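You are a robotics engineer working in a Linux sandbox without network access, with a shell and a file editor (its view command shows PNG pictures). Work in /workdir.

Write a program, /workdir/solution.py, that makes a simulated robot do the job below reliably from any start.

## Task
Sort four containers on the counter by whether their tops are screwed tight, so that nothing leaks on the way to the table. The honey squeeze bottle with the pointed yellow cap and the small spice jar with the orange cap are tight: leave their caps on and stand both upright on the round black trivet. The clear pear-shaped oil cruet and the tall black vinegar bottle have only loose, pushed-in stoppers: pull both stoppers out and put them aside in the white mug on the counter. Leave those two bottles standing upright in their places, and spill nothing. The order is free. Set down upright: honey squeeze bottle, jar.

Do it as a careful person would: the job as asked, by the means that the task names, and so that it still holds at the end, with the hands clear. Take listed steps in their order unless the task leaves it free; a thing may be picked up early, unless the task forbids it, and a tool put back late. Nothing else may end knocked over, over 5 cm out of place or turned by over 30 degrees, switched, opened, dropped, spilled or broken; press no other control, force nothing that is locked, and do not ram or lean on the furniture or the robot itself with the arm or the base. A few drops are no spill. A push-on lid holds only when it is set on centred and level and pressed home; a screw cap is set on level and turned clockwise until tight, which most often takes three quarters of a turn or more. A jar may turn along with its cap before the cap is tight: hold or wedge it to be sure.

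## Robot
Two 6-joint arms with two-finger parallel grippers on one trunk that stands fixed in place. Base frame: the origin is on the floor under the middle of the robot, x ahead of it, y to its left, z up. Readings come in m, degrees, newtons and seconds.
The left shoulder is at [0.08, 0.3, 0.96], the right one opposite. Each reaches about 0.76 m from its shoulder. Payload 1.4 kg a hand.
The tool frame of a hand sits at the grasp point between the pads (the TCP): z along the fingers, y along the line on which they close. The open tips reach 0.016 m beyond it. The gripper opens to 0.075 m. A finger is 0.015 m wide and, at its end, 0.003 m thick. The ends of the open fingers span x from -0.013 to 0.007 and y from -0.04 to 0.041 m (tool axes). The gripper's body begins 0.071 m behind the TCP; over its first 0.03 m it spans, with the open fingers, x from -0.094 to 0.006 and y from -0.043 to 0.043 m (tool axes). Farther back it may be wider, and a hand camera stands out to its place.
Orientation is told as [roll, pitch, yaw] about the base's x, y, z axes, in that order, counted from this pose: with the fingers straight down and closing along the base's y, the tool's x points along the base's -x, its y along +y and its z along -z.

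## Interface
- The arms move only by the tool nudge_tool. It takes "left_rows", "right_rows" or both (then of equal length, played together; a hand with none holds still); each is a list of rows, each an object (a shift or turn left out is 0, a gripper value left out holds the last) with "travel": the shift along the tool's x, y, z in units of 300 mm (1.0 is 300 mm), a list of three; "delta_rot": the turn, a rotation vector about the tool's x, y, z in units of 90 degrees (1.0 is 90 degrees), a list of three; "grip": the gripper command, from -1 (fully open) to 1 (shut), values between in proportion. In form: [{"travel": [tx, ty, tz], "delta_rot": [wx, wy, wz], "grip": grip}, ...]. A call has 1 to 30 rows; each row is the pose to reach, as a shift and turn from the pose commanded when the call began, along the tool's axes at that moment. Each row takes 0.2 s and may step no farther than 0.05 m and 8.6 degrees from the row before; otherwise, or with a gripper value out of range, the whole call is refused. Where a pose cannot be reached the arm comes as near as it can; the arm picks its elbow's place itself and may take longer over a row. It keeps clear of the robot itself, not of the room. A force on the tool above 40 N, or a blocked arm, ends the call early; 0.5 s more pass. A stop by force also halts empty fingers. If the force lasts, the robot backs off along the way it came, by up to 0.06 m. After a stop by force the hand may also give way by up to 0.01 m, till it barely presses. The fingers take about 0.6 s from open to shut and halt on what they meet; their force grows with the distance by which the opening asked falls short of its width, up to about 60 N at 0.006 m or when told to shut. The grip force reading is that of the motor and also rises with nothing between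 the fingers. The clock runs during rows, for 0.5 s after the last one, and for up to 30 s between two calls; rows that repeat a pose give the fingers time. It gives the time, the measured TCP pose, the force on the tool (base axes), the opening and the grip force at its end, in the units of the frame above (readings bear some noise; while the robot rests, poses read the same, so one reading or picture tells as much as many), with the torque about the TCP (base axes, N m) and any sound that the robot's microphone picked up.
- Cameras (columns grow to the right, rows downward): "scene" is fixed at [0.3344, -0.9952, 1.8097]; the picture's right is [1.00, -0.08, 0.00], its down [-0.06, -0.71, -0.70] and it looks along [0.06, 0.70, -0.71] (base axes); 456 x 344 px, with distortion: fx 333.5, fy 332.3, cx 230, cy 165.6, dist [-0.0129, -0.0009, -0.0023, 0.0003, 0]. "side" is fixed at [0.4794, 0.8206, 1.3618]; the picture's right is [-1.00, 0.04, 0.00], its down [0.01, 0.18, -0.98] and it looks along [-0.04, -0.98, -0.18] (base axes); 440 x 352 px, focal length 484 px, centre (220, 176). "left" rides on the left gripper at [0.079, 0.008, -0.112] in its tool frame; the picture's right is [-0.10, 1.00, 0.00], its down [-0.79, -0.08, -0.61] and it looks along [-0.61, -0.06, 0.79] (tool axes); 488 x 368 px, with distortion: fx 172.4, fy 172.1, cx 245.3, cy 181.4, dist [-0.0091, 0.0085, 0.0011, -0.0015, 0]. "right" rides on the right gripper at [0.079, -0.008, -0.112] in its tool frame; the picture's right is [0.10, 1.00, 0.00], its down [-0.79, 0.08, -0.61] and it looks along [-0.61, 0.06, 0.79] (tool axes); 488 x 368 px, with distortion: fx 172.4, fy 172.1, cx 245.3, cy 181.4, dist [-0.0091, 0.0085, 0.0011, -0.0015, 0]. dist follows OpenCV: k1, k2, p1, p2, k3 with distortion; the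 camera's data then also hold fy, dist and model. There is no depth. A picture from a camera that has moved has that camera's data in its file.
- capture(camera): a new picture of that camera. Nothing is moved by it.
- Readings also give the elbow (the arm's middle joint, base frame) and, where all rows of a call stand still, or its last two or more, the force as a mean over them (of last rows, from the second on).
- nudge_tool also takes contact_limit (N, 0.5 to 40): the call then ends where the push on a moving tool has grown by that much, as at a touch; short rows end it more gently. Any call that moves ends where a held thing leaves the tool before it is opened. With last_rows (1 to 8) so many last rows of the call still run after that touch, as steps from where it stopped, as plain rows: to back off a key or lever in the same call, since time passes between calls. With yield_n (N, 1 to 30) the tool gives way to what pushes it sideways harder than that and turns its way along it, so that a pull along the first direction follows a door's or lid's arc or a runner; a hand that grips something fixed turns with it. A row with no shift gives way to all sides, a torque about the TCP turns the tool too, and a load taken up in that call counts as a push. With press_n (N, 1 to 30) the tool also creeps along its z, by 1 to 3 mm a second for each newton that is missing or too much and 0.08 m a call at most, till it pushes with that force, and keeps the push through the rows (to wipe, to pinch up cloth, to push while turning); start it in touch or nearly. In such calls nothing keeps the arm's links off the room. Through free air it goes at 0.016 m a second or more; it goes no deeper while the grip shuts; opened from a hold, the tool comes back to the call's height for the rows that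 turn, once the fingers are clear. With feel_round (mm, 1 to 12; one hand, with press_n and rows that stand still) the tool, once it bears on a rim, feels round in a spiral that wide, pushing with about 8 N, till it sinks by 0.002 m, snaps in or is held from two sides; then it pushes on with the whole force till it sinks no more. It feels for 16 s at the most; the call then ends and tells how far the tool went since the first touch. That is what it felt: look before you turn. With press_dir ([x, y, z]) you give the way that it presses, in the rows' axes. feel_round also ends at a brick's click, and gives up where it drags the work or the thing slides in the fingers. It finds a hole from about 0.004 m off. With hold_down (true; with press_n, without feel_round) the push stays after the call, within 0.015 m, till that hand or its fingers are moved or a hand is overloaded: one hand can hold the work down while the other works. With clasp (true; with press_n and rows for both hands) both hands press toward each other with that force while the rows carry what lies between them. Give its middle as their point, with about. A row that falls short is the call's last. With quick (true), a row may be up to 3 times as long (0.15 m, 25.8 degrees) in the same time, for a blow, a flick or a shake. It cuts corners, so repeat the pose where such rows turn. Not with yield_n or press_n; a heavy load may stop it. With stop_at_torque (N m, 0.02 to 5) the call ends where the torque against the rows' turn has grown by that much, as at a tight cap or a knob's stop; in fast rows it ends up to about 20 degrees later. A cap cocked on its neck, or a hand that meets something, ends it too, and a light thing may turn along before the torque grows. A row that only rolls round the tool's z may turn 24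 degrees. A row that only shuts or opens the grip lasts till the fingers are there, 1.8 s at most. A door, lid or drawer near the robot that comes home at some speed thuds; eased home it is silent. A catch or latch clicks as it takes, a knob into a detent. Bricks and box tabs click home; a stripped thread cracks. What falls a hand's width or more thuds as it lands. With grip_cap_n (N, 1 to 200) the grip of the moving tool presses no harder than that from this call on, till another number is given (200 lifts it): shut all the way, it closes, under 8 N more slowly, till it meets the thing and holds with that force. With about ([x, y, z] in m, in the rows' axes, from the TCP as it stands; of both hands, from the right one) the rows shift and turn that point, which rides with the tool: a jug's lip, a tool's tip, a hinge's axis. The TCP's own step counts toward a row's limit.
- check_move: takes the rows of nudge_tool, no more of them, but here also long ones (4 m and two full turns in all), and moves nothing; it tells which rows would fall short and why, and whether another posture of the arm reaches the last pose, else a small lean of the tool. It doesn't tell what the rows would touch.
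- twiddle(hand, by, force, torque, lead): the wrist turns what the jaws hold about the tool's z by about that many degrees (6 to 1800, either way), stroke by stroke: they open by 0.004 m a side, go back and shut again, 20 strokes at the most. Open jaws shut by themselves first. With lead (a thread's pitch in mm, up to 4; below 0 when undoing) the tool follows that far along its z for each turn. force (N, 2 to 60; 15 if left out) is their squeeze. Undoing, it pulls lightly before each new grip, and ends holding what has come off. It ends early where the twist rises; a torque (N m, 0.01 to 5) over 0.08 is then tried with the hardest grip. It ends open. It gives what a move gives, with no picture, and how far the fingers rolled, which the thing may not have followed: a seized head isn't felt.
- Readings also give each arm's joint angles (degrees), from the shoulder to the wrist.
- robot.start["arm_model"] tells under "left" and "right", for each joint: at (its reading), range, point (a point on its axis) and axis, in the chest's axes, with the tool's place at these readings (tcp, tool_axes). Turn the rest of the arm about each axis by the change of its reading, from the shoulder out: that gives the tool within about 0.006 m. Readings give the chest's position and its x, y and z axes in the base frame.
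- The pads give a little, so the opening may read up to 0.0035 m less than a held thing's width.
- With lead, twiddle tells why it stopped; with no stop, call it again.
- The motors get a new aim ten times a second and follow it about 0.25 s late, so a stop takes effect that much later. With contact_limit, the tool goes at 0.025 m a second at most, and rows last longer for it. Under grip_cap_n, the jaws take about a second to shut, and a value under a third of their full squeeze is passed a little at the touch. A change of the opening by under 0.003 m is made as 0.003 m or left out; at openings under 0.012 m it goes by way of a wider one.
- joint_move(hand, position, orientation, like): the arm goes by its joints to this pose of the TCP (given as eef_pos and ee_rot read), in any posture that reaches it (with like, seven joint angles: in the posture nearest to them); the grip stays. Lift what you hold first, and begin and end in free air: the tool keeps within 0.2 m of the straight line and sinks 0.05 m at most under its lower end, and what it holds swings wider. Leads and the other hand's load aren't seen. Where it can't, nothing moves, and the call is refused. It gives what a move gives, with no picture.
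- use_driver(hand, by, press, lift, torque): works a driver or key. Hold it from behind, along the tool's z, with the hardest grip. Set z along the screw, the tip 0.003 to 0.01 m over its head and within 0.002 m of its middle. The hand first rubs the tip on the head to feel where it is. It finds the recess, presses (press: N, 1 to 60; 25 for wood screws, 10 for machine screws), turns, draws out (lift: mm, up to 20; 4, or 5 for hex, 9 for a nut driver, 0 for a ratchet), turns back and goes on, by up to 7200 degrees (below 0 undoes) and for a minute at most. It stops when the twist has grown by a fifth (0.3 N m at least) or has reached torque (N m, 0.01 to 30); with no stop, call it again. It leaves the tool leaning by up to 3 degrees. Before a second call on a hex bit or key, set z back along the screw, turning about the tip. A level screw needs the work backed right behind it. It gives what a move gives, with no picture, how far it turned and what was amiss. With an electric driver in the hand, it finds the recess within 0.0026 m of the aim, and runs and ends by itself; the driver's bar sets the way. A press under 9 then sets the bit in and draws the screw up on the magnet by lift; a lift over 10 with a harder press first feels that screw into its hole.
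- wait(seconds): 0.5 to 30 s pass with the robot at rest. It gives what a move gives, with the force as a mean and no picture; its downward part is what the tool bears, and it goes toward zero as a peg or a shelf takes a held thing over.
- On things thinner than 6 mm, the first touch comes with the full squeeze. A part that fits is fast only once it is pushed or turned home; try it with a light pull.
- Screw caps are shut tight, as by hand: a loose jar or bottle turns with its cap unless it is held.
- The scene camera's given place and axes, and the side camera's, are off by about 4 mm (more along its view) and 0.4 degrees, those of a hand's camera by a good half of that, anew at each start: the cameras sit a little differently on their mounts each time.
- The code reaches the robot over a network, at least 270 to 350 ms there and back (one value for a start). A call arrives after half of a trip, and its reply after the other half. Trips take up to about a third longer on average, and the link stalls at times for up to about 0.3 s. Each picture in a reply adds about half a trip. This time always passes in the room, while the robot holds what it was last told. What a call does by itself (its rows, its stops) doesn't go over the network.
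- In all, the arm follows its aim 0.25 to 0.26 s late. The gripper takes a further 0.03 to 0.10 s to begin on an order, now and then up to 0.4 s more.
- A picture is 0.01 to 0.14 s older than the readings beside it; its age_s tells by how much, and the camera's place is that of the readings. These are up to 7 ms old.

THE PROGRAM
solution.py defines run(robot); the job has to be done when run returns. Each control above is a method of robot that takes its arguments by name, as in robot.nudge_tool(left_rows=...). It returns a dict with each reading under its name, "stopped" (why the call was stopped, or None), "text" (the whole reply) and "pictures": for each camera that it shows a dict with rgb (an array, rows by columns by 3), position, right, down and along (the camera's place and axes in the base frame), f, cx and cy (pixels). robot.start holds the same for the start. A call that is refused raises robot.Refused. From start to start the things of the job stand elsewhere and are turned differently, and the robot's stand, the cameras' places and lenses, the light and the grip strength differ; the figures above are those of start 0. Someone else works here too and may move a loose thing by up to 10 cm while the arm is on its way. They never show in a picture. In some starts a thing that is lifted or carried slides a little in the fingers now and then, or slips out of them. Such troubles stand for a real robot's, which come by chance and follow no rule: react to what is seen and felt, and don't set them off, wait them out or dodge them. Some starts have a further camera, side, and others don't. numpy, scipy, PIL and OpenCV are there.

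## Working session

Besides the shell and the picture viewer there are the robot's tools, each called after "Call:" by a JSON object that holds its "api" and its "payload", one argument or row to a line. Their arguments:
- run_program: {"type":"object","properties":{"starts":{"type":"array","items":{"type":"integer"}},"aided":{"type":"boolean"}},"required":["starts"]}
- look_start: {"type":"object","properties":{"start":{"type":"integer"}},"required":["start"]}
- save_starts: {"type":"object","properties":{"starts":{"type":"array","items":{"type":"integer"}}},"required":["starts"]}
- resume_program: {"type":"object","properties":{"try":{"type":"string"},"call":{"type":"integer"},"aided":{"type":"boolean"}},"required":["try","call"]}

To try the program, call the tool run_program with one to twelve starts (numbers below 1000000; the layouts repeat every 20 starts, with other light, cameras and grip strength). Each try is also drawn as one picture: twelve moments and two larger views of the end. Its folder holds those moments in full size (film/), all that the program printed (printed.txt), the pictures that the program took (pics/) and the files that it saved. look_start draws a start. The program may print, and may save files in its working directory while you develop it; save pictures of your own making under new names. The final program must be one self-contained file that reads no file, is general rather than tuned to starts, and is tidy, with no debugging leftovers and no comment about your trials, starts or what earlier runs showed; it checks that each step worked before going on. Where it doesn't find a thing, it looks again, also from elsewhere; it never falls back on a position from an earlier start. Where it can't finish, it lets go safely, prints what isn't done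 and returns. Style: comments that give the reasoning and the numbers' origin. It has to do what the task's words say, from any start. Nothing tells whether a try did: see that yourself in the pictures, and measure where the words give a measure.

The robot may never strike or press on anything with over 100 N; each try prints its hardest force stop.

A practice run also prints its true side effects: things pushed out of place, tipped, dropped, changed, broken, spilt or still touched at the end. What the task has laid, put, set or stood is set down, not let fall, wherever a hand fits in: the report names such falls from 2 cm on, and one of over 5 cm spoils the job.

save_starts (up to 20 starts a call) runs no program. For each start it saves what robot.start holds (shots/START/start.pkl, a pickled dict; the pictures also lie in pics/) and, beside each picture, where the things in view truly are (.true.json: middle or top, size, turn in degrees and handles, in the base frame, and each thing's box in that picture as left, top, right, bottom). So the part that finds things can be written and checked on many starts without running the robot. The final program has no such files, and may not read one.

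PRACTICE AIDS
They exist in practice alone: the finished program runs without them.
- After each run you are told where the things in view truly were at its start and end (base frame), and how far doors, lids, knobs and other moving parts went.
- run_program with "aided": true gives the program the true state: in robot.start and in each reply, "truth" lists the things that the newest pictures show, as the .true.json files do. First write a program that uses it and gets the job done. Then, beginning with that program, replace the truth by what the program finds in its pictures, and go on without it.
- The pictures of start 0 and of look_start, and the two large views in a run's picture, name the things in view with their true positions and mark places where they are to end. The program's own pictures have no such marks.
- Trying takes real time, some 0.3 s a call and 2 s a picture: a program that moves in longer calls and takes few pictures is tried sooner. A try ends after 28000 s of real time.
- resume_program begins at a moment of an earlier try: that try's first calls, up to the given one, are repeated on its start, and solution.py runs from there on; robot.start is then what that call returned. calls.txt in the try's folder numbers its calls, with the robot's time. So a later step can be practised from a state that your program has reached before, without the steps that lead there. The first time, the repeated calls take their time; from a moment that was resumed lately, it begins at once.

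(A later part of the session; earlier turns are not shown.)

```bash
cd /workdir; cat src/a_head.py src/b_things.py src/c_arm.py
```

```text
"""Stands the honey bottle and the spice jar on the trivet, and puts the stoppers of
the oil cruet and the vinegar bottle into the mug.

The things are found by laying their outlines and colours over the pictures of all
cameras. The same pictures calibrate the arms, whose readings are some degrees off.
Each hand looks again just before it grips or lets go. A stopper sits tighter than
its bottle weighs, so one hand holds the bottle down while the other one pulls.

Units are metres, degrees and newtons, in the base frame, unless a name says otherwise.
"""
from collections import Counter
from contextlib import contextmanager, suppress
from dataclasses import dataclass, replace
from functools import lru_cache, partial

import cv2
import numpy as np
from scipy.ndimage import maximum_filter
from scipy.optimize import least_squares
from scipy.sparse import csr_matrix
from scipy.sparse.csgraph import dijkstra
from scipy.spatial import cKDTree
from scipy.spatial.transform import Rotation

MM = 0.001
UP = np.array([0.0, 0.0, 1.0])
COUNTER = 0.93  # height of the worktop
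OPEN = 0.075  # the fingers' widest opening


class Trouble(Exception):
    """A step did not go as planned; the message tells what was seen or felt."""


def turn(axis, degrees):
    """Rotation matrices about x, y or z (axis 0, 1, 2), one for each angle."""
    angle = np.radians(np.asarray(degrees, float))
    i, j = (axis + 1) % 3, (axis + 2) % 3
    m = np.zeros(angle.shape + (3, 3))
    m[..., axis, axis] = 1
    m[..., i, i] = m[..., j, j] = np.cos(angle)
    m[..., j, i] = np.sin(angle)
    m[..., i, j] = -np.sin(angle)
    return m


def from_vector(degrees):
    return Rotation.from_rotvec(degrees, degrees=True).as_matrix()


def to_vector(matrix):
    return Rotation.from_matrix(matrix).as_rotvec(degrees=True)


def transposed(matrix):
    return np.swapaxes(matrix, -1, -2)


def grid(*axes):
    """All combinations of the given values, one in each row."""
    return np.stack(np.meshgrid(*axes, indexing="ij"), -1).reshape(-1, len(axes))


def span(low, high, step):
    return np.arange(low, high + step / 2, step)


def norm(vectors):
    return np.linalg.norm(vectors, axis=-1)


# ---------------------------------------------------------------------------- things

# Colours are (log brightness, log red/green, log green/blue) less those of the worktop
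# in the same picture, which takes out exposure and colour cast: (mean, spread).
COLOURS = {
    "orange": ((0.35, 0.49, 0.74), (0.6, 0.09, 0.20)),
    "yellow": ((0.50, 0.16, 0.85), (0.5, 0.08, 0.25)),
    "amber": ((0.30, 0.05, 0.01), (0.2, 0.06, 0.08)),
    "oil": ((0.12, 0.07, 0.30), (0.4, 0.08, 0.15)),
    "black": ((-0.85, -0.04, -0.06), (0.35, 0.08, 0.10)),
    "slate": ((-0.40, -0.08, -0.12), (0.35, 0.05, 0.06)),
    "white": ((0.95, -0.06, -0.03), (0.4, 0.05, 0.07)),
    "worktop": ((0.0, 0.0, 0.0), (0.35, 0.05, 0.06)),
    "iron": ((-0.30, -0.07, -0.11), (0.3, 0.05, 0.06)),
    "wood": ((0.20, 0.45, 0.85), (0.9, 0.20, 0.35)),
}


@dataclass
class Part:
    """A round piece of a thing. Sizes are measured in calibrated pictures, in mm."""
    profile: tuple  # (radius, height above the thing's foot), from the bottom up
    colour: str = None
    rims: tuple = ()  # which ends of the profile show as an edge: 0 bottom, -1 top

    def __post_init__(self):
        self.profile = np.array(self.profile, float) * MM


@dataclass(eq=False)
class Thing:
    name: str
    body: list
    stopper: "Thing" = None  # while it sits in the neck; its heights are the bottle's
    holds: np.ndarray = None  # see side_holds
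    squeeze: float = 0.0
    weight: float = 0.0  # a first guess; the arm weighs it when it lifts
    hollow: float = 0.0  # inner radius
    foot: np.ndarray = None  # middle of the underside; None while that is unknown
    seen: bool = False  # False till it is found, and again once that place is in doubt
    former: tuple = ()  # where it stood before it seemed to move; the hands avoid that, too
    stand: int = 0  # counts the places where it has stood
    handle: float = None  # the direction in which a handle stands out
    place: np.ndarray = None  # where a bottle belongs, once a hand has carried it
    turned: float = 0.0  # by how much the hands have turned it

    @property
    def parts(self):
        return self.body + (self.stopper.body if self.stopper else [])

    @property
    def radius(self):
        return max(part.profile[:, 0].max() for part in self.parts)

    @property
    def height(self):
        return max(part.profile[:, 1].max() for part in self.parts)

    @property
    def profile(self):
        return np.vstack([part.profile for part in self.parts])

    @property
    def away(self):
        """Whether it has to be put back; this keeps well within 5 cm and 30 degrees."""
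        return self.place is not None and (
            norm(self.foot - self.place) > 0.018 or abs(self.turned) > 23)

    @property
    def loose_opening(self):
        """Fingers this far apart are free of it."""
        return min(2 * self.radius + 0.02, OPEN)

    def width(self, height):
        """What the fingers meet: their pads reach from 7 mm under the TCP to 13 mm over it."""
        radii, heights = self.profile.T
        return 2 * np.interp(height + span(-0.007, 0.013, MM), heights, radii).max()

    def balls(self, low=0.0):
        """Its surface from a height upward, as rings of small balls about its foot."""
        radii, heights = self.profile.T
        z, angle = grid(np.linspace(low, self.height, 12), np.radians(span(0, 315, 45))).T
        r = np.interp(z + 1e-6, heights, radii)
        return np.c_[r * np.cos(angle), r * np.sin(angle), z, np.full(len(z), MM)]

    def distance(self, points):
        """From points to its surface, negative inside; points are taken from its foot."""
        table = distance_table(tuple(map(tuple, self.profile)), self.hollow)
        row = np.clip(points[..., 2] / MM + 100.5, 0, 599).astype(int)
        column = np.minimum(norm(points[..., :2]) / MM + 0.5, 249).astype(int)
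        distance = table[row, column]
        if self.handle is not None:
            for ball in HANDLE @ turn(2, self.handle).T:
                distance = np.minimum(distance, norm(points - ball) - 0.010)
        return distance


LYING = 0.013  # the height of the collar's middle when a stopper lies
HANDLE = np.array([(46, 0, 80), (60, 0, 76), (68, 0, 61), (67, 0, 44), (59, 0, 29),
                   (47, 0, 22)]) * MM  # the middle line of the mug's handle


@lru_cache
def distance_table(profile, hollow):
    """Distances to a round thing in 1 mm steps of height (from -0.1 m) and radius."""
    corners = np.array([(0, 0), *profile, (0, profile[-1][1])]) / MM + (0, 100)
    solid = cv2.fillPoly(np.zeros((600, 250), np.uint8), [corners.round().astype(np.int32)], 1)
    solid[110:, :round(hollow / MM)] = 0
    outside, inside = (cv2.distanceTransform(s, cv2.DIST_L2, 0) for s in (1 - solid, solid))
    return (outside - inside) * MM


def side_holds(heights, pitches):
    """Rows of (height of the TCP, how far it goes past the axis, pitch, price).

    The price is in metres of clearance: the first height and a deep grip hold best, and
    the fingertips serve only for what is out of reach otherwise.
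    """
    holds = grid(heights, (0.006, -0.001, -0.007), pitches)
    return np.c_[holds, 0.15 * (holds[:, 0] - heights[0]) + 0.8 * (0.006 - holds[:, 1])]


def make_things():
    """The things of the job, the ones that are easiest to see first."""
    # The hand's camera hangs 0.1 m under a level hand, so a low grip needs a steep hand,
    # which doesn't reach as far. The bottles are held 0.11 m under their stoppers, which
    # leaves room for the other hand.
    any_pitch, level = (0, 5, 10, 15, 22, 30, 38, 46), (0, 6, 12)
    return {
        "mug": Thing("mug", [Part([(39, 0), (34, 85), (35.5, 102)], "white", (0, -1))],
                     hollow=0.029),
        "jar": Thing("spice jar", [
            Part([(21.5, 0), (21.5, 78)], None, (0,)),
            Part([(19.5, 85), (19.5, 103)], "orange", (0, -1))],
            holds=side_holds((0.058, 0.090, 0.097), any_pitch), squeeze=25, weight=1.0),
        "honey": Thing("honey bottle", [
            Part([(24.5, 0), (24.5, 97), (12, 121)], "amber", (0,)),
            Part([(13.5, 121), (13.5, 137)], "yellow", (0,)),
            Part([(10, 137), (6, 169)], "yellow", (-1,))],
            holds=side_holds((0.070, 0.086, 0.126), any_pitch), squeeze=15, weight=1.3),
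        "vinegar": Thing("vinegar bottle", [
            Part([(24.5, 0), (24.5, 162), (20, 175)], "black", (0,)),
            Part([(20, 175), (10.5, 195), (10.5, 252)], "black")],
            Thing("vinegar bottle's stopper", [
                Part([(13.8, 252), (13.8, 268)], "slate", (0, -1)),
                Part([(3.5, 268), (3.5, 305)])]),
            holds=side_holds((0.140,), level), squeeze=45, weight=4.3),
        "trivet": Thing("trivet", [Part([(90, 0), (90, 18)], "iron", (0, -1))]),
        "cruet": Thing("oil cruet", [
            Part([(22, 0), (28, 10), (35, 25), (38, 42), (35.5, 60)], "oil", (0,)),
            Part([(35.5, 60), (30.5, 80), (22, 110), (14, 140), (11.5, 155), (11.5, 224)])],
            Thing("oil cruet's stopper", [
                Part([(13, 224), (13, 238)], "slate", (0, -1)),
                Part([(3.5, 238), (3.5, 283)])]),
            holds=side_holds((0.115,), level), squeeze=45, weight=4.4),
    }


# ------------------------------------------------------------------------------ arms

# Link lengths and joint ranges are those of robot.start["arm_model"]. The joints are
# counted so that both arms share the same formulas.
UPPER_ARM = 0.264
FOREARM = np.array([0.245, 0.0, 0.06])
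WRIST = 0.074
WRIST_TO_TCP = np.array([0.044, 0.0, 0.1664])  # in the tool's axes
LEVEL_TOOL = np.array([[0.0, 0, 1], [0, 1, 0], [-1, 0, 0]])  # fingers ahead, camera below
# The elbow is straight at 14 degrees; the arm follows rows only some degrees short of it.
JOINT_LOW = np.array([-140, -80, 24, -85, -80, -110])
JOINT_HIGH = np.array([140, 110, 165, 85, 80, 110])
STIFFNESS = np.array([80, 80, 80, 10, 10, 10])  # N m/rad, from the sag under known loads

# How far an arm may truly be from its readings (standard deviations): offsets of the six
# joints, shift and tilt of its base, shift and turn of its camera on the mount.
ARM_SPREAD = np.r_[0.8, 0.8, 1.0, 3.5, 2.5, 4.0, [0.006] * 3, 0.3, 0.8, 0.3,
                   [0.002] * 3, [0.25] * 3]
HAND_DOWN = np.array([0.0, 20, 80, 80, 0, 0])  # about where the read TCP is the true one


def forward(side, joints):
    """TCP, tool axes, and the places of shoulder, elbow and the two wrist joints."""
    q = np.moveaxis(np.asarray(joints, float), -1, 0)
    axes = turn(2, q[0])
    shoulder = np.array([0.06, 0.3 * side, 0.96]) + axes @ [0.02, 0, 0]
    axes = axes @ turn(1, q[1])
    elbow = shoulder + axes @ [0, 0, UPPER_ARM]
    axes = axes @ turn(1, q[2] - 90)
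    wrist = elbow + axes @ FOREARM
    axes = axes @ turn(1, q[3])
    swivel = wrist + axes @ [WRIST, 0, 0]
    axes = axes @ turn(2, q[4]) @ turn(0, q[5]) @ LEVEL_TOOL
    return swivel + axes @ WRIST_TO_TCP, axes, np.stack([shoulder, elbow, wrist, swivel], -2)


def inverse(side, tcp, axes):
    """Joints for a pose, with the elbow up; NaN where the arm is too short."""
    x, y, z = np.moveaxis(tcp - axes @ WRIST_TO_TCP - [0.06, 0.3 * side, 0.96], -1, 0)
    base = np.degrees(np.arctan2(y, x))
    rest = turn(2, -base) @ axes @ LEVEL_TOOL.T
    swivel = np.degrees(np.arcsin(np.clip(rest[..., 1, 0], -1, 1)))
    dip = np.arctan2(-rest[..., 2, 0], rest[..., 0, 0])
    rest = turn(2, -swivel) @ turn(1, -np.degrees(dip)) @ rest
    roll = np.degrees(np.arctan2(rest[..., 2, 1], rest[..., 1, 1]))
    out, high = np.hypot(x, y) - 0.02 - WRIST * np.cos(dip), z + WRIST * np.sin(dip)
    a, b = UPPER_ARM, norm(FOREARM)
    cosine = (out ** 2 + high ** 2 - a * a - b * b) / (2 * a * b)
    bend = np.arccos(np.where(abs(cosine) < 1, cosine, np.nan))
    shoulder = np.arctan2(out, high) - np.arctan2(b * np.sin(bend), a + b * np.cos(bend))
    elbow = bend + np.arctan2(FOREARM[2], FOREARM[0])
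    pitches = np.degrees([shoulder, elbow, dip - shoulder - elbow + np.pi / 2])
    return np.stack([base, *pitches, swivel, roll], -1)


def tool_axes(pose):
    """A pose is (x, y, z, yaw, pitch): the fingers close level and point down by pitch."""
    return turn(2, pose[..., 3]) @ turn(1, pose[..., 4]) @ LEVEL_TOOL


def hand_balls(opening):
    """The hand as groups of balls (x, y, z, radius) in the tool's axes; each is convex.

    The sizes are the ones given for the gripper, filled in from pictures of it.
    """
    def block(xs, ys, zs, radius):
        points = grid(xs, ys, zs)
        return np.c_[points, np.full(len(points), radius)] * MM

    half = opening / MM / 2
    groups = []
    for s in (-1, 1):
        # A finger is a wedge: 3 mm thick at its tip, 25 mm thick and 60 mm tall at its root.
        groups.append(np.vstack([
            block([-10, 4], [s * (half + 2)], [12], 4),
            block([-14, 3], [s * (half + 5)], [-3], 6),
            block([-22, 1], [s * (half + 8)], [-20], 9),
            block([-38, -20, -3], [s * (half + 12)], [-40, -60], 13)]))
    wide = max(half + 15, 33)
    groups.append(block([-84, -57, -30, -3], np.linspace(-wide, wide, 5), [-72], 10))  # slides
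    groups.append(block([-80, -44, -8], [-29, 0, 29], [-86], 14))  # rail
    groups.append(block([-44], [0], [-110, -138, -166, -195], 33))  # motor
    groups.append(block([-75, -105], [0], [-160, -195], 32))  # wrist motor
    groups.append(block([10, 35, 60], [0], [-127], 10))  # camera stalk
    groups.append(block([86], [0], [-124], 15))  # camera
    return groups


class Arm:
    """One arm: what it reads, what it was told, and where it truly is."""

    def __init__(self, name, side):
        self.name, self.side = name, side
        self.error = np.zeros(len(ARM_SPREAD))
        self.joints = self.opening = None
        self.told = None  # the joints of the commanded pose
        self.holds = None  # the thing in its fingers
        self.grasp = None  # how it holds that
        self.narrowest = None  # with less opening than this, that has slipped
        self.load = None  # the balls of what it holds, in the tool's axes
        self.weight = 0.0  # the upward force that it adds for its load

    def read(self, reply):
        q = reply[self.name + "_joint angles"]
        s = self.side
        self.joints = np.array([-s * q[0], q[1], q[3], q[4], s * (q[5] - 90), -s * q[6]])
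        self.opening = reply[self.name + "_opening"]

    def own(self, pose):
        """A pose of the left hand, mirrored if this is the right one."""
        return np.multiply(pose, [1, self.side, 1, self.side, 1])

    def has_hold(self):
        return self.opening > self.narrowest

    def check_hold(self):
        if not self.has_hold():
            raise Trouble(f"the {self.holds.name} has slipped in the fingers")

    def mount(self, error):
        """Turn and shift that take the arm's nominal base to its true one."""
        tilt = from_vector(error[9:12])
        read, off = forward(self.side, [HAND_DOWN, HAND_DOWN + error[:6]])[0]
        return tilt, read + error[6:9] - tilt @ off

    def place(self, joints, error=None):
        """The true TCP, tool axes and joint places at these joint readings."""
        error = self.error if error is None else error
        tilt, shift = self.mount(error)
        tcp, axes, links = forward(self.side, joints + error[:6])
        return tcp @ tilt.T + shift, tilt @ axes, links @ tilt.T + shift

    def solve(self, pose, slack=0):
        """The joint readings that truly give this pose; NaN where there are none.

        Plans keep the joints in their ranges; a move may take some degrees of slack.
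        """
        tilt, shift = self.mount(self.error)
        q = inverse(self.side, (pose[..., :3] - shift) @ tilt, tilt.T @ tool_axes(pose))
        q -= self.error[:6]
        fit = (q >= JOINT_LOW - slack) & (q <= JOINT_HIGH + 0.5 * slack)
        return np.where(fit.all(-1, keepdims=True), q, np.nan)

    def pose(self, joints=None):
        tcp, axes, _ = self.place(self.joints if joints is None else joints)
        x, y, z = axes[:, 2]
        return np.r_[tcp, np.degrees([np.arctan2(y, x), np.arctan2(-z, np.hypot(x, y))])]

    def nearest_pose(self):
        """A pose that a plan can start from, also after a jolt has rolled or stretched the arm."""
        joints = np.clip(self.joints, JOINT_LOW + 1, JOINT_HIGH - 1)
        rolled = joints + np.outer(span(-25, 25, 0.25), np.eye(6)[5])
        return self.pose(rolled[np.argmin(abs(self.place(rolled)[1][:, 2, 1]))])

    def braced(self, joints, force):
        """The joints to ask for so that the soft arm stays at these and lifts with force."""
        steps = np.asarray(joints)[..., None, :] + 0.5 * np.eye(6)
        rise = forward(self.side, steps)[0][..., 2] - forward(self.side, steps - np.eye(6))[0][..., 2]
        return joints + np.degrees(np.degrees(rise) * force / STIFFNESS)

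    def balls(self, joints, opening, load=None):
        """The arm as groups of balls in the base frame, for any number of postures."""
        tcp, axes, links = self.place(joints)
        groups = []
        for group in hand_balls(opening) + ([] if load is None else [load]):
            centres = tcp[..., None, :] + group[:, :3] @ transposed(axes)
            radii = np.broadcast_to(group[:, 3:], centres.shape[:-1] + (1,))
            groups.append(np.concatenate([centres, radii], -1))
        for i, radii in enumerate([[50, 45, 45, 45, 58], [58, 54, 50, 48, 48, 48, 50], [50, 46]]):
            share = np.linspace(0, 1, len(radii))[:, None]
            centres = links[..., i, None, :] * (1 - share) + links[..., i + 1, None, :] * share
            radii = np.broadcast_to(np.array(radii)[:, None] * MM, centres.shape[:-1] + (1,))
            groups.append(np.concatenate([centres, radii], -1))
        return groups
```

```bash
cd /workdir; cat src/d_view.py src/e_room.py
```

```text
# -------------------------------------------------------------------------- pictures

# A fixed camera's error: shift across and along its view, turn (as given with the robot).
CAMERA_SPREAD = np.array([0.003, 0.003, 0.010, 0.25, 0.25, 0.25])


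def outline(parts, eye):
    """How a round thing shows to an eye at (distance, 0, height) from its foot.

    Returns points on its edges with their directions, and for each coloured part
    points on it and points just beside it.
    """
    distance, _, eye_height = eye
    points, directions, patches = [], [], []

    def ring(radius, angle, height):
        return np.stack(np.broadcast_arrays(
            radius * np.cos(angle), radius * np.sin(angle), height), -1).reshape(-1, 3)

    for part in parts:
        radii, heights = part.profile.T
        flat = radii[0] > 2 * np.ptp(heights)
        count = int(np.clip(np.ptp(heights) / 0.010, 4, 12))
        z = heights[0] + np.ptp(heights) * (np.arange(count) + 0.5) / count
        r = np.interp(z, heights, radii)
        slope = (np.interp(z + MM, heights, radii) - np.interp(z - MM, heights, radii)) / (2 * MM)
        # The line of sight grazes the surface where its normal is square to that line.
        graze = np.arccos(np.clip((r - slope * (z - eye_height)) / distance, -0.9, 0.9))
        for angle in () if flat else (graze, -graze):
            points.append(ring(r, angle, z))
            directions.append(ring(slope, angle, 1.0))
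        for end in part.rims:
            radius, height = part.profile[end]
            angle = np.linspace(-1.2, 1.2, int(np.clip(radius / 0.004, 3, 14)))
            if end and eye_height > height:  # from above, the far half is the outline
                angle = np.r_[angle + np.pi, angle] if radius > 0.03 else angle + np.pi
            points.append(ring(radius, angle, height))
            directions.append(ring(1.0, angle + np.pi / 2, 0.0))
        if part.colour and flat:
            around = np.linspace(0, 2 * np.pi, 18, endpoint=False)
            patches.append((part.colour, ring(radii[0] * np.c_[[0.5, 0.9]], around, heights[-1]),
                            ring(radii[0] + 0.02, around, 0.0)))
        elif part.colour:
            r, z, graze = r[::2], z[::2], graze[::2]
            patches.append((part.colour, ring(r, graze * np.c_[[-0.4, 0, 0.4]], z),
                            ring(r + 0.006, graze * np.c_[[-1, 1]], z)))
    return np.vstack(points), np.vstack(directions), patches


@dataclass(eq=False)
class Shot:
    """From where a picture was taken, as read. This is kept when the picture is dropped."""
    camera: str
    eye: np.ndarray  # of a hand's camera in the tool's axes, else in the base frame
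    axes: np.ndarray
    arm: Arm = None
    joints: np.ndarray = None
    lines: tuple = None  # the axes that the straight edges give, and their covariance

    @property
    def key(self):
        """Shots with the same key show the room from the same place."""
        return self.camera, self.arm and tuple((self.joints / 6).round())


class View:
    """A picture, prepared for matching, with the best known pose of its camera."""

    def __init__(self, camera, picture, arms):
        self.camera = camera
        self.arm = arms.get(camera)
        self.postures = [(arm, arm.joints, arm.opening, arm.load) for arm in arms.values()]
        self.focal = np.array([picture["f"], picture.get("fy", picture["f"])])
        self.centre = np.array([picture["cx"], picture["cy"]])
        self.distortion = np.array(picture.get("dist", np.zeros(5)), float)
        self.rgb = picture["rgb"]
        self.eye = np.array(picture["position"], float)
        self.axes = np.array([picture["right"], picture["down"], picture["along"]], float).T
        self.shot = Shot(camera, self.eye, self.axes)
        if self.arm:
            tcp, axes, _ = forward(self.arm.side, self.arm.joints)
            self.shot = Shot(camera, axes.T @ (self.eye - tcp), axes.T @ self.axes,
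                             self.arm, self.arm.joints)
        self.worktop = self.arm_depth = None
        self.likeness = {}

        log = np.log(cv2.GaussianBlur(self.rgb.astype(np.float32), (0, 0), 0.6) + 12)
        self.colour = np.dstack([log.mean(2), log[..., 0] - log[..., 1], log[..., 1] - log[..., 2]])
        gx, gy = (cv2.Scharr(self.colour, -1, *order) / 32 for order in ((1, 0), (0, 1)))
        xx, yy, xy = (gx * gx).sum(2), (gy * gy).sum(2), (gx * gy).sum(2)
        strength = np.sqrt(xx + yy) + 1e-6
        # Edges count by their direction and by how they stand out from their surroundings,
        # so faint glass weighs nearly as much as a white mug; 0.04 is above the grain.
        scale = strength * (0.5 * strength + 0.5 * cv2.dilate(strength, np.ones((5, 5))) + 0.04)
        self.edges = np.dstack([(xx - yy) / scale, 2 * xy / scale])

    def project(self, points):
        """Column, row and depth of points in the base frame."""
        x, y, depth = np.moveaxis(((points - self.eye) @ self.axes).astype(np.float32), -1, 0)
        near = np.maximum(depth, 0.01)
        x, y = np.clip(x / near, -3, 3), np.clip(y / near, -3, 3)
        k1, k2, p1, p2 = self.distortion[:4].tolist()
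        r2 = np.minimum(x * x + y * y, 4)
        gain = 1 + r2 * (k1 + k2 * r2) + 2 * (p1 * y + p2 * x)
        (fx, fy), (cx, cy) = self.focal.tolist(), self.centre.tolist()
        return fx * (x * gain + p2 * r2) + cx, fy * (y * gain + p1 * r2) + cy, depth

    def cover(self, depth, balls):
        """Draws a convex group of balls into a depth picture."""
        corners = grid([-1, 1], [-0.41, 0.41], [0])
        corners = np.vstack([corners, corners[:, [1, 0, 2]]]) @ self.axes.T
        u, v, z = self.project(balls[:, None, :3] + balls[:, 3, None, None] * corners)
        ahead = z > 0.025
        if ahead.any():
            hull = cv2.convexHull(np.c_[u[ahead], v[ahead]].round().astype(np.int32))
            mask = cv2.fillConvexPoly(np.zeros(depth.shape, np.uint8), hull, 1) > 0
            depth[mask] = np.minimum(depth[mask], z[ahead].mean())

    def hide_arms(self):
        self.arm_depth = np.full(self.rgb.shape[:2], 9, np.float32)
        for arm, joints, opening, _ in self.postures:
            for group in arm.balls(joints, opening):
                self.cover(self.arm_depth, group)
        if self.arm:  # the camera's own fingers hide what stands between them, too
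            self.arm_depth[self.arm_depth < 0.14] = 0

    def depth_with(self, things):
        """The depth of whatever may stand in front of a thing that is looked for."""
        depth = self.arm_depth.copy()
        for thing in things:
            for part in thing.parts if thing.height > 0.03 and thing.foot is not None else ():
                radii, heights = part.profile.T
                heights = np.clip(heights, heights[0] + radii[0] / 2, heights[-1] - radii[-1] / 2)
                self.cover(depth, np.c_[thing.foot + np.outer(heights, UP), radii])
        return depth

    def sample(self, image, points, depth):
        """An image's values at points of the room, and whether those are in sight."""
        u, v, z = self.project(points)
        free = cv2.remap(depth, u, v, cv2.INTER_NEAREST, borderValue=-9)
        return cv2.remap(image, u, v, cv2.INTER_LINEAR), (free > z - 0.02) & (z > 0.03)

    def like(self, colour):
        if colour not in self.likeness:
            mean, spread = COLOURS[colour]
            off = ((self.colour - self.worktop - mean) / spread).astype(np.float32)
            self.likeness[colour] = np.exp(-0.5 * (off * off).sum(2))
        return self.likeness[colour]

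    def match(self, parts, feet, depth):
        """For each of the feet: how well the thing shows there, and how much is in sight.

        Both are shares of the whole thing. Edges and colours count a half each.
        """
        away = self.eye - feet
        points, directions, patches = outline(
            parts, (np.median(norm(away[:, :2])), 0, np.median(away[:, 2])))
        facing = transposed(turn(2, np.degrees(np.arctan2(away[:, 1], away[:, 0]))))
        on_edge = feet[:, None] + points @ facing
        edges, seen = self.sample(self.edges, on_edge, depth)
        u, v, _ = self.project(on_edge)
        u2, v2, _ = self.project(on_edge + MM * directions @ facing)
        du, dv = u2 - u, v2 - v
        along = (edges[..., 0] * (dv * dv - du * du) - edges[..., 1] * 2 * du * dv)
        score = (along / (du * du + dv * dv + 1e-9) * seen).mean(1)
        tint = np.zeros(len(feet))
        for colour, on, beside in patches:
            inside, seen_on = self.sample(self.like(colour), feet[:, None] + on @ facing, depth)
            outside, _ = self.sample(self.like(colour), feet[:, None] + beside @ facing, depth)
            tint += ((inside - outside.mean(1, keepdims=True)) * seen_on).mean(1) / len(patches)
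        return (score + tint) / 2, seen.mean(1)

    def level(self, doubt):
        """Turns the camera so that the straight edges in the picture run with the room.

        Cupboards and appliances stand square to the base frame, so each long edge lies in
        a plane with one of its axes. Doubt is how far the camera may be off, in degrees.
        """
        grey = (255 * (self.rgb.mean(2) / 255) ** 0.6).astype(np.uint8)
        ends = cv2.createLineSegmentDetector().detect(grey)[0]
        if ends is None:
            return
        ends = ends.reshape(-1, 2, 2).astype(float)
        length = norm(ends[:, 0] - ends[:, 1])
        column, row = ends.mean(1).astype(int).T
        room = cv2.erode(self.arm_depth, np.ones((9, 9)))[row, column] > 5
        ends, length = ends[room & (length > 14)], length[room & (length > 14)]
        if len(ends) < 15:
            return
        lens = np.array([[self.focal[0], 0, self.centre[0]], [0, self.focal[1], self.centre[1]],
                         [0, 0, 1]])
        rays = cv2.undistortPoints(ends.reshape(-1, 1, 2), lens, self.distortion).reshape(-1, 2, 2)
        rays = np.dstack([rays, np.ones((len(rays), 2))]) @ self.axes.T
        normals = np.cross(rays[:, 0], rays[:, 1])
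        normals /= norm(normals)[:, None]
        turns = from_vector(grid(*[span(-np.ceil(2.5 * doubt), 2.5 * doubt, 1.0)] * 3))
        misfit = np.degrees(abs(turns @ normals.T).min(1))
        best = turns[np.argmax(np.exp(-0.5 * (misfit / 0.8) ** 2) @ length)]
        spread = np.hypot(0.15, np.degrees(0.25 / length))  # a quarter pixel over the length
        for _ in range(12):
            turned = normals @ best.T
            axis = abs(turned).argmin(1)
            misfit = np.degrees(turned[np.arange(len(axis)), axis])
            weight = (spread * (1 + (misfit / spread / 1.5) ** 2)) ** -2.0
            slopes = np.cross(turned, np.eye(3)[axis])
            certainty = slopes.T @ (weight[:, None] * slopes) + np.eye(3) / doubt ** 2
            pull = slopes.T @ (weight * misfit) + to_vector(best) / doubt ** 2
            best = from_vector(-np.linalg.solve(certainty, pull)) @ best
        self.axes = best @ self.axes
        self.shot.lines = self.axes, np.linalg.inv(certainty)


# -------------------------------------------------------------------------- the room

SHOWS = 0.22  # a thing matches with 0.3 to 0.7 where it stands, and with under 0.2 elsewhere
FAINT = 0.16  # the glass cruet may match as little as this
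GONE = 0.10  # bare worktop, or a thing that has tipped over, matches less


@dataclass
class Sighting:
    """Where a point on a thing's axis lay in a camera's axes."""
    shot: Shot
    thing: Thing
    stand: int
    height: float
    place: np.ndarray
    weights: np.ndarray  # takes an error of that place to standard deviations


class Room:
    """What is known about the things, the worktop and the cameras."""

    def __init__(self, arms):
        self.arms = arms
        self.things = things = make_things()
        self.mug, self.trivet = things["mug"], things["trivet"]
        self.bottles = [things["vinegar"], things["cruet"]]
        self.tight = [things["honey"], things["jar"]]
        self.camera_errors = {}  # of the fixed cameras
        self.worktop = {}  # its colour in each camera
        self.levelled = {}  # the shots whose straight edges gave their turn
        self.sightings = {}
        self.places = {}  # (thing, stand) -> x, y
        self.edge = None  # x of the worktop's front edge

    def standing(self, but=()):
        return [t for t in self.things.values() if t.foot is not None and t not in but]

    def camera_poses(self, shots, error=None):
        """Places and axes of one camera in these shots, given its error."""
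        arm = shots[0].arm
        eyes, axes = np.array([s.eye for s in shots]), np.array([s.axes for s in shots])
        if arm is None:
            error = self.camera_errors[shots[0].camera] if error is None else error
            return eyes + axes @ error[:3], from_vector(error[3:]) @ axes
        error = arm.error if error is None else error
        tcp, tool, _ = arm.place(np.array([shot.joints for shot in shots]), error)
        return (tcp + np.einsum("nij,nj->ni", tool, eyes + error[12:15]),
                tool @ from_vector(error[15:]) @ axes)

    def aim(self, view):
        """Gives a view the pose that the calibration holds for its camera."""
        view.eye, view.axes = (x[0] for x in self.camera_poses([view.shot]))
        view.hide_arms()
        if view.worktop is None:
            view.worktop = self.worktop.get(view.camera)

    def add(self, view):
        if view.arm is None:
            self.camera_errors.setdefault(view.camera, np.zeros(6))
        known = view.arm is None or sum(s.arm is view.arm for s in self.levelled.values()) > 1
        self.aim(view)
        view.level(0.7 if known else 4.0)
        if view.shot.lines:
            self.levelled[view.shot.key] = view.shot
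        # The middle of the worktop is bare for the most part, so the median is its colour.
        middle = grid(span(0.52, 0.70, 0.01), span(-0.55, 0.3, 0.01), [COUNTER])
        colours, seen = view.sample(view.colour, middle[None], view.arm_depth)
        if seen.mean() > 0.25 and view.eye[2] > COUNTER + 0.18:
            view.worktop = self.worktop[view.camera] = np.median(colours[seen], 0)

    def calibrate(self):
        """Fits the errors of arms and cameras, and the things' places, to all that was seen."""
        cameras = {name: (arm.error, ARM_SPREAD) for name, arm in self.arms.items()}
        cameras.update({name: (e, CAMERA_SPREAD) for name, e in self.camera_errors.items()})
        stands = list({(s.thing, s.stand): None for s in self.sightings.values()})
        spread = np.concatenate([s for _, s in cameras.values()] + [[0.01] * 2 * len(stands)])
        guess = np.concatenate([e for e, _ in cameras.values()] + [self.places[s] for s in stands])
        cuts = np.cumsum([len(e) for e, _ in cameras.values()])

        # An arm's play and its sag differ from pose to pose by about 0.25 degrees.
        turns, sights = [], []
        for i, name in enumerate(cameras):
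            shots = [s for s in self.levelled.values() if s.camera == name]
            if shots:
                play = np.eye(3) * (0.25 if name in self.arms else 0.05) ** 2
                turns.append((i, shots, np.array([s.lines[0] for s in shots]),
                              np.array([whitening(s.lines[1] + play) for s in shots])))
            seen = [s for s in self.sightings.values() if s.shot.camera == name]
            if seen:
                sights.append((i, [s.shot for s in seen],
                               [stands.index((s.thing, s.stand)) for s in seen],
                               *(np.array([getattr(s, item) for s in seen])
                                 for item in ("height", "place", "weights"))))

        def softened(weights, misfit):  # one false match must not drag the others along
            misfit = np.einsum("nij,nj->ni", weights, misfit)
            return (misfit / (1 + (misfit ** 2).sum(1, keepdims=True) / 6) ** 0.4).ravel()

        def misfits(scaled):
            *errors, places = np.split(scaled * spread, cuts)
            out = [scaled[:cuts[-1]], (scaled - guess / spread)[cuts[-1]:] / 10]
            for i, shots, axes, weights in turns:
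                fitted = self.camera_poses(shots, errors[i])[1]
                out.append(softened(weights, to_vector(axes @ transposed(fitted))))
            for i, shots, which, heights, seen_at, weights in sights:
                eyes, axes = self.camera_poses(shots, errors[i])
                rays = np.c_[places.reshape(-1, 2)[which], heights] - eyes
                out.append(softened(weights, np.einsum("nji,nj->ni", axes, rays) - seen_at))
            return np.concatenate(out)

        fit = least_squares(misfits, guess / spread, ftol=1e-3, max_nfev=15)
        *errors, places = np.split(fit.x * spread, cuts)
        for (error, _), fitted in zip(cameras.values(), errors):
            error[:] = fitted
        self.places.update(zip(stands, places.reshape(-1, 2)))
        for thing in self.standing():
            thing.foot = np.r_[self.places[thing, thing.stand], thing.foot[2]]

    def put(self, thing, foot):
        """Notes a new place of a thing; earlier sightings don't tell about this one."""
        thing.foot = np.array(foot, float)
        thing.stand += 1
        self.places[thing, thing.stand] = thing.foot[:2]

    @contextmanager
    def supposing(self, thing, foot):
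        """Lets a plan see a thing at another place."""
        kept, thing.foot = thing.foot, foot
        try:
            yield
        finally:
            thing.foot = kept

    def support(self, thing, xy):
        """The height at which this thing would stand at these places."""
        trivet = self.trivet
        if thing is trivet or trivet.foot is None:
            return np.full(xy.shape[:-1], COUNTER)
        return COUNTER + trivet.height * (norm(xy - trivet.foot[:2]) < trivet.radius)

    def measure(self, view, thing, foot, doubt, parts=None):
        """Fits a thing to one picture near a foot that may be off by doubt.

        Returns its foot, the covariance of that, the height of the middle of what is in
        sight, and how well it matches; or None if too little of it is in sight.
        """
        parts = parts or thing.parts
        depth = view.depth_with(self.standing(but=[thing]))
        heights = np.linspace(parts[0].profile[0, 1], parts[-1].profile[-1, 1], 12)
        seen = view.sample(view.edges, (foot + np.outer(heights, UP))[None], depth)[1][0]
        if seen.sum() < 3:
            return None
        height = heights[seen].mean()
        ray = foot + height * UP - view.eye
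        reach = norm(ray)
        across = np.cross(ray, UP) / norm(ray[:2])
        pixel = reach / view.focal[0]
        # One step is a pixel across the line of sight, or 2 % of the distance along it.
        steps = np.array([pixel * across, pixel * np.cross(across, ray) / reach, 0.02 * ray])
        limits = np.ceil(np.clip(doubt / norm(steps), 2, 20))
        trials = grid(*(span(-n, n, step) for n, step in zip(limits, (1, 1, limits[2] / 2))))
        score, _ = view.match(parts, foot + trials @ steps, depth)
        best = trials[np.argmax(score - 0.02 * ((trials / limits) ** 2).sum(1))]
        around = grid(span(-2.5, 2.5, 0.5), span(-2.5, 2.5, 0.5), span(-5, 5, 1))
        score, seen = view.match(parts, foot + (best + around) @ steps, depth)
        in_sight = seen[score.argmax()]
        if in_sight < 0.25:
            return None
        # The sharper the peak of the match, the surer the place. What an even spread over
        # the trials would give tells nothing, and is taken off.
        weight = np.exp((score - score.max()) / 0.012)
        sharp = np.cov(around.T, aweights=weight, ddof=0) + np.diag([0.1, 0.1, 0.5])
        values, vectors = np.linalg.eigh(np.linalg.inv(sharp) - np.linalg.inv(np.cov(around.T)))
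        covariance = steps.T @ (vectors / np.maximum(values, 0.002)) @ vectors.T @ steps
        found = foot + (best + np.average(around, 0, weight)) @ steps
        return found, covariance, height, score.max() / in_sight

    def sight(self, views, things, doubt):
        """Measures the things in the views and calibrates anew with that."""
        for view in views:
            for thing in things:
                result = self.measure(view, thing, thing.foot, doubt)
                if result and result[3] > SHOWS:
                    foot, covariance, height, _ = result
                    ray = foot + height * UP - view.eye
                    play = np.hypot(0.001, norm(ray) * (0.004 if view.arm else 0.001))
                    covariance = view.axes.T @ covariance @ view.axes + np.eye(3) * play ** 2
                    self.sightings[view.shot.key, thing, thing.stand] = Sighting(
                        view.shot, thing, thing.stand, thing.foot[2] + height, ray @ view.axes,
                        whitening(covariance))
        self.calibrate()
        for view in views:
            self.aim(view)

    def search(self, thing, views, xs, ys, slack):
        """How well the views together show a thing on a grid of places.

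        Slack is the number of cells by which the views may disagree. Returns the feet,
        the mean match at each, and in how many views' worth it is in sight there.
        """
        places = grid(xs, ys)
        feet = np.c_[places, self.support(thing, places)]
        others = self.standing(but=[thing])
        total, sight = np.zeros((2, len(feet)))
        for view in views:
            depth = view.depth_with(others)
            score, seen = np.hstack([view.match(thing.parts, some, depth)
                                     for some in np.array_split(feet, len(feet) // 2000 + 1)])
            total += maximum_filter(score.reshape(len(xs), -1), 2 * slack + 1).ravel()
            sight += seen
        match = total / (sight + 0.5)
        for other in others:
            if min(other.height, thing.height) > 0.03:
                match[norm(places - other.foot[:2]) < other.radius + thing.radius - 0.01] = 0
        return feet, match, sight


def whitening(covariance):
    return np.linalg.cholesky(np.linalg.inv(covariance)).T
```

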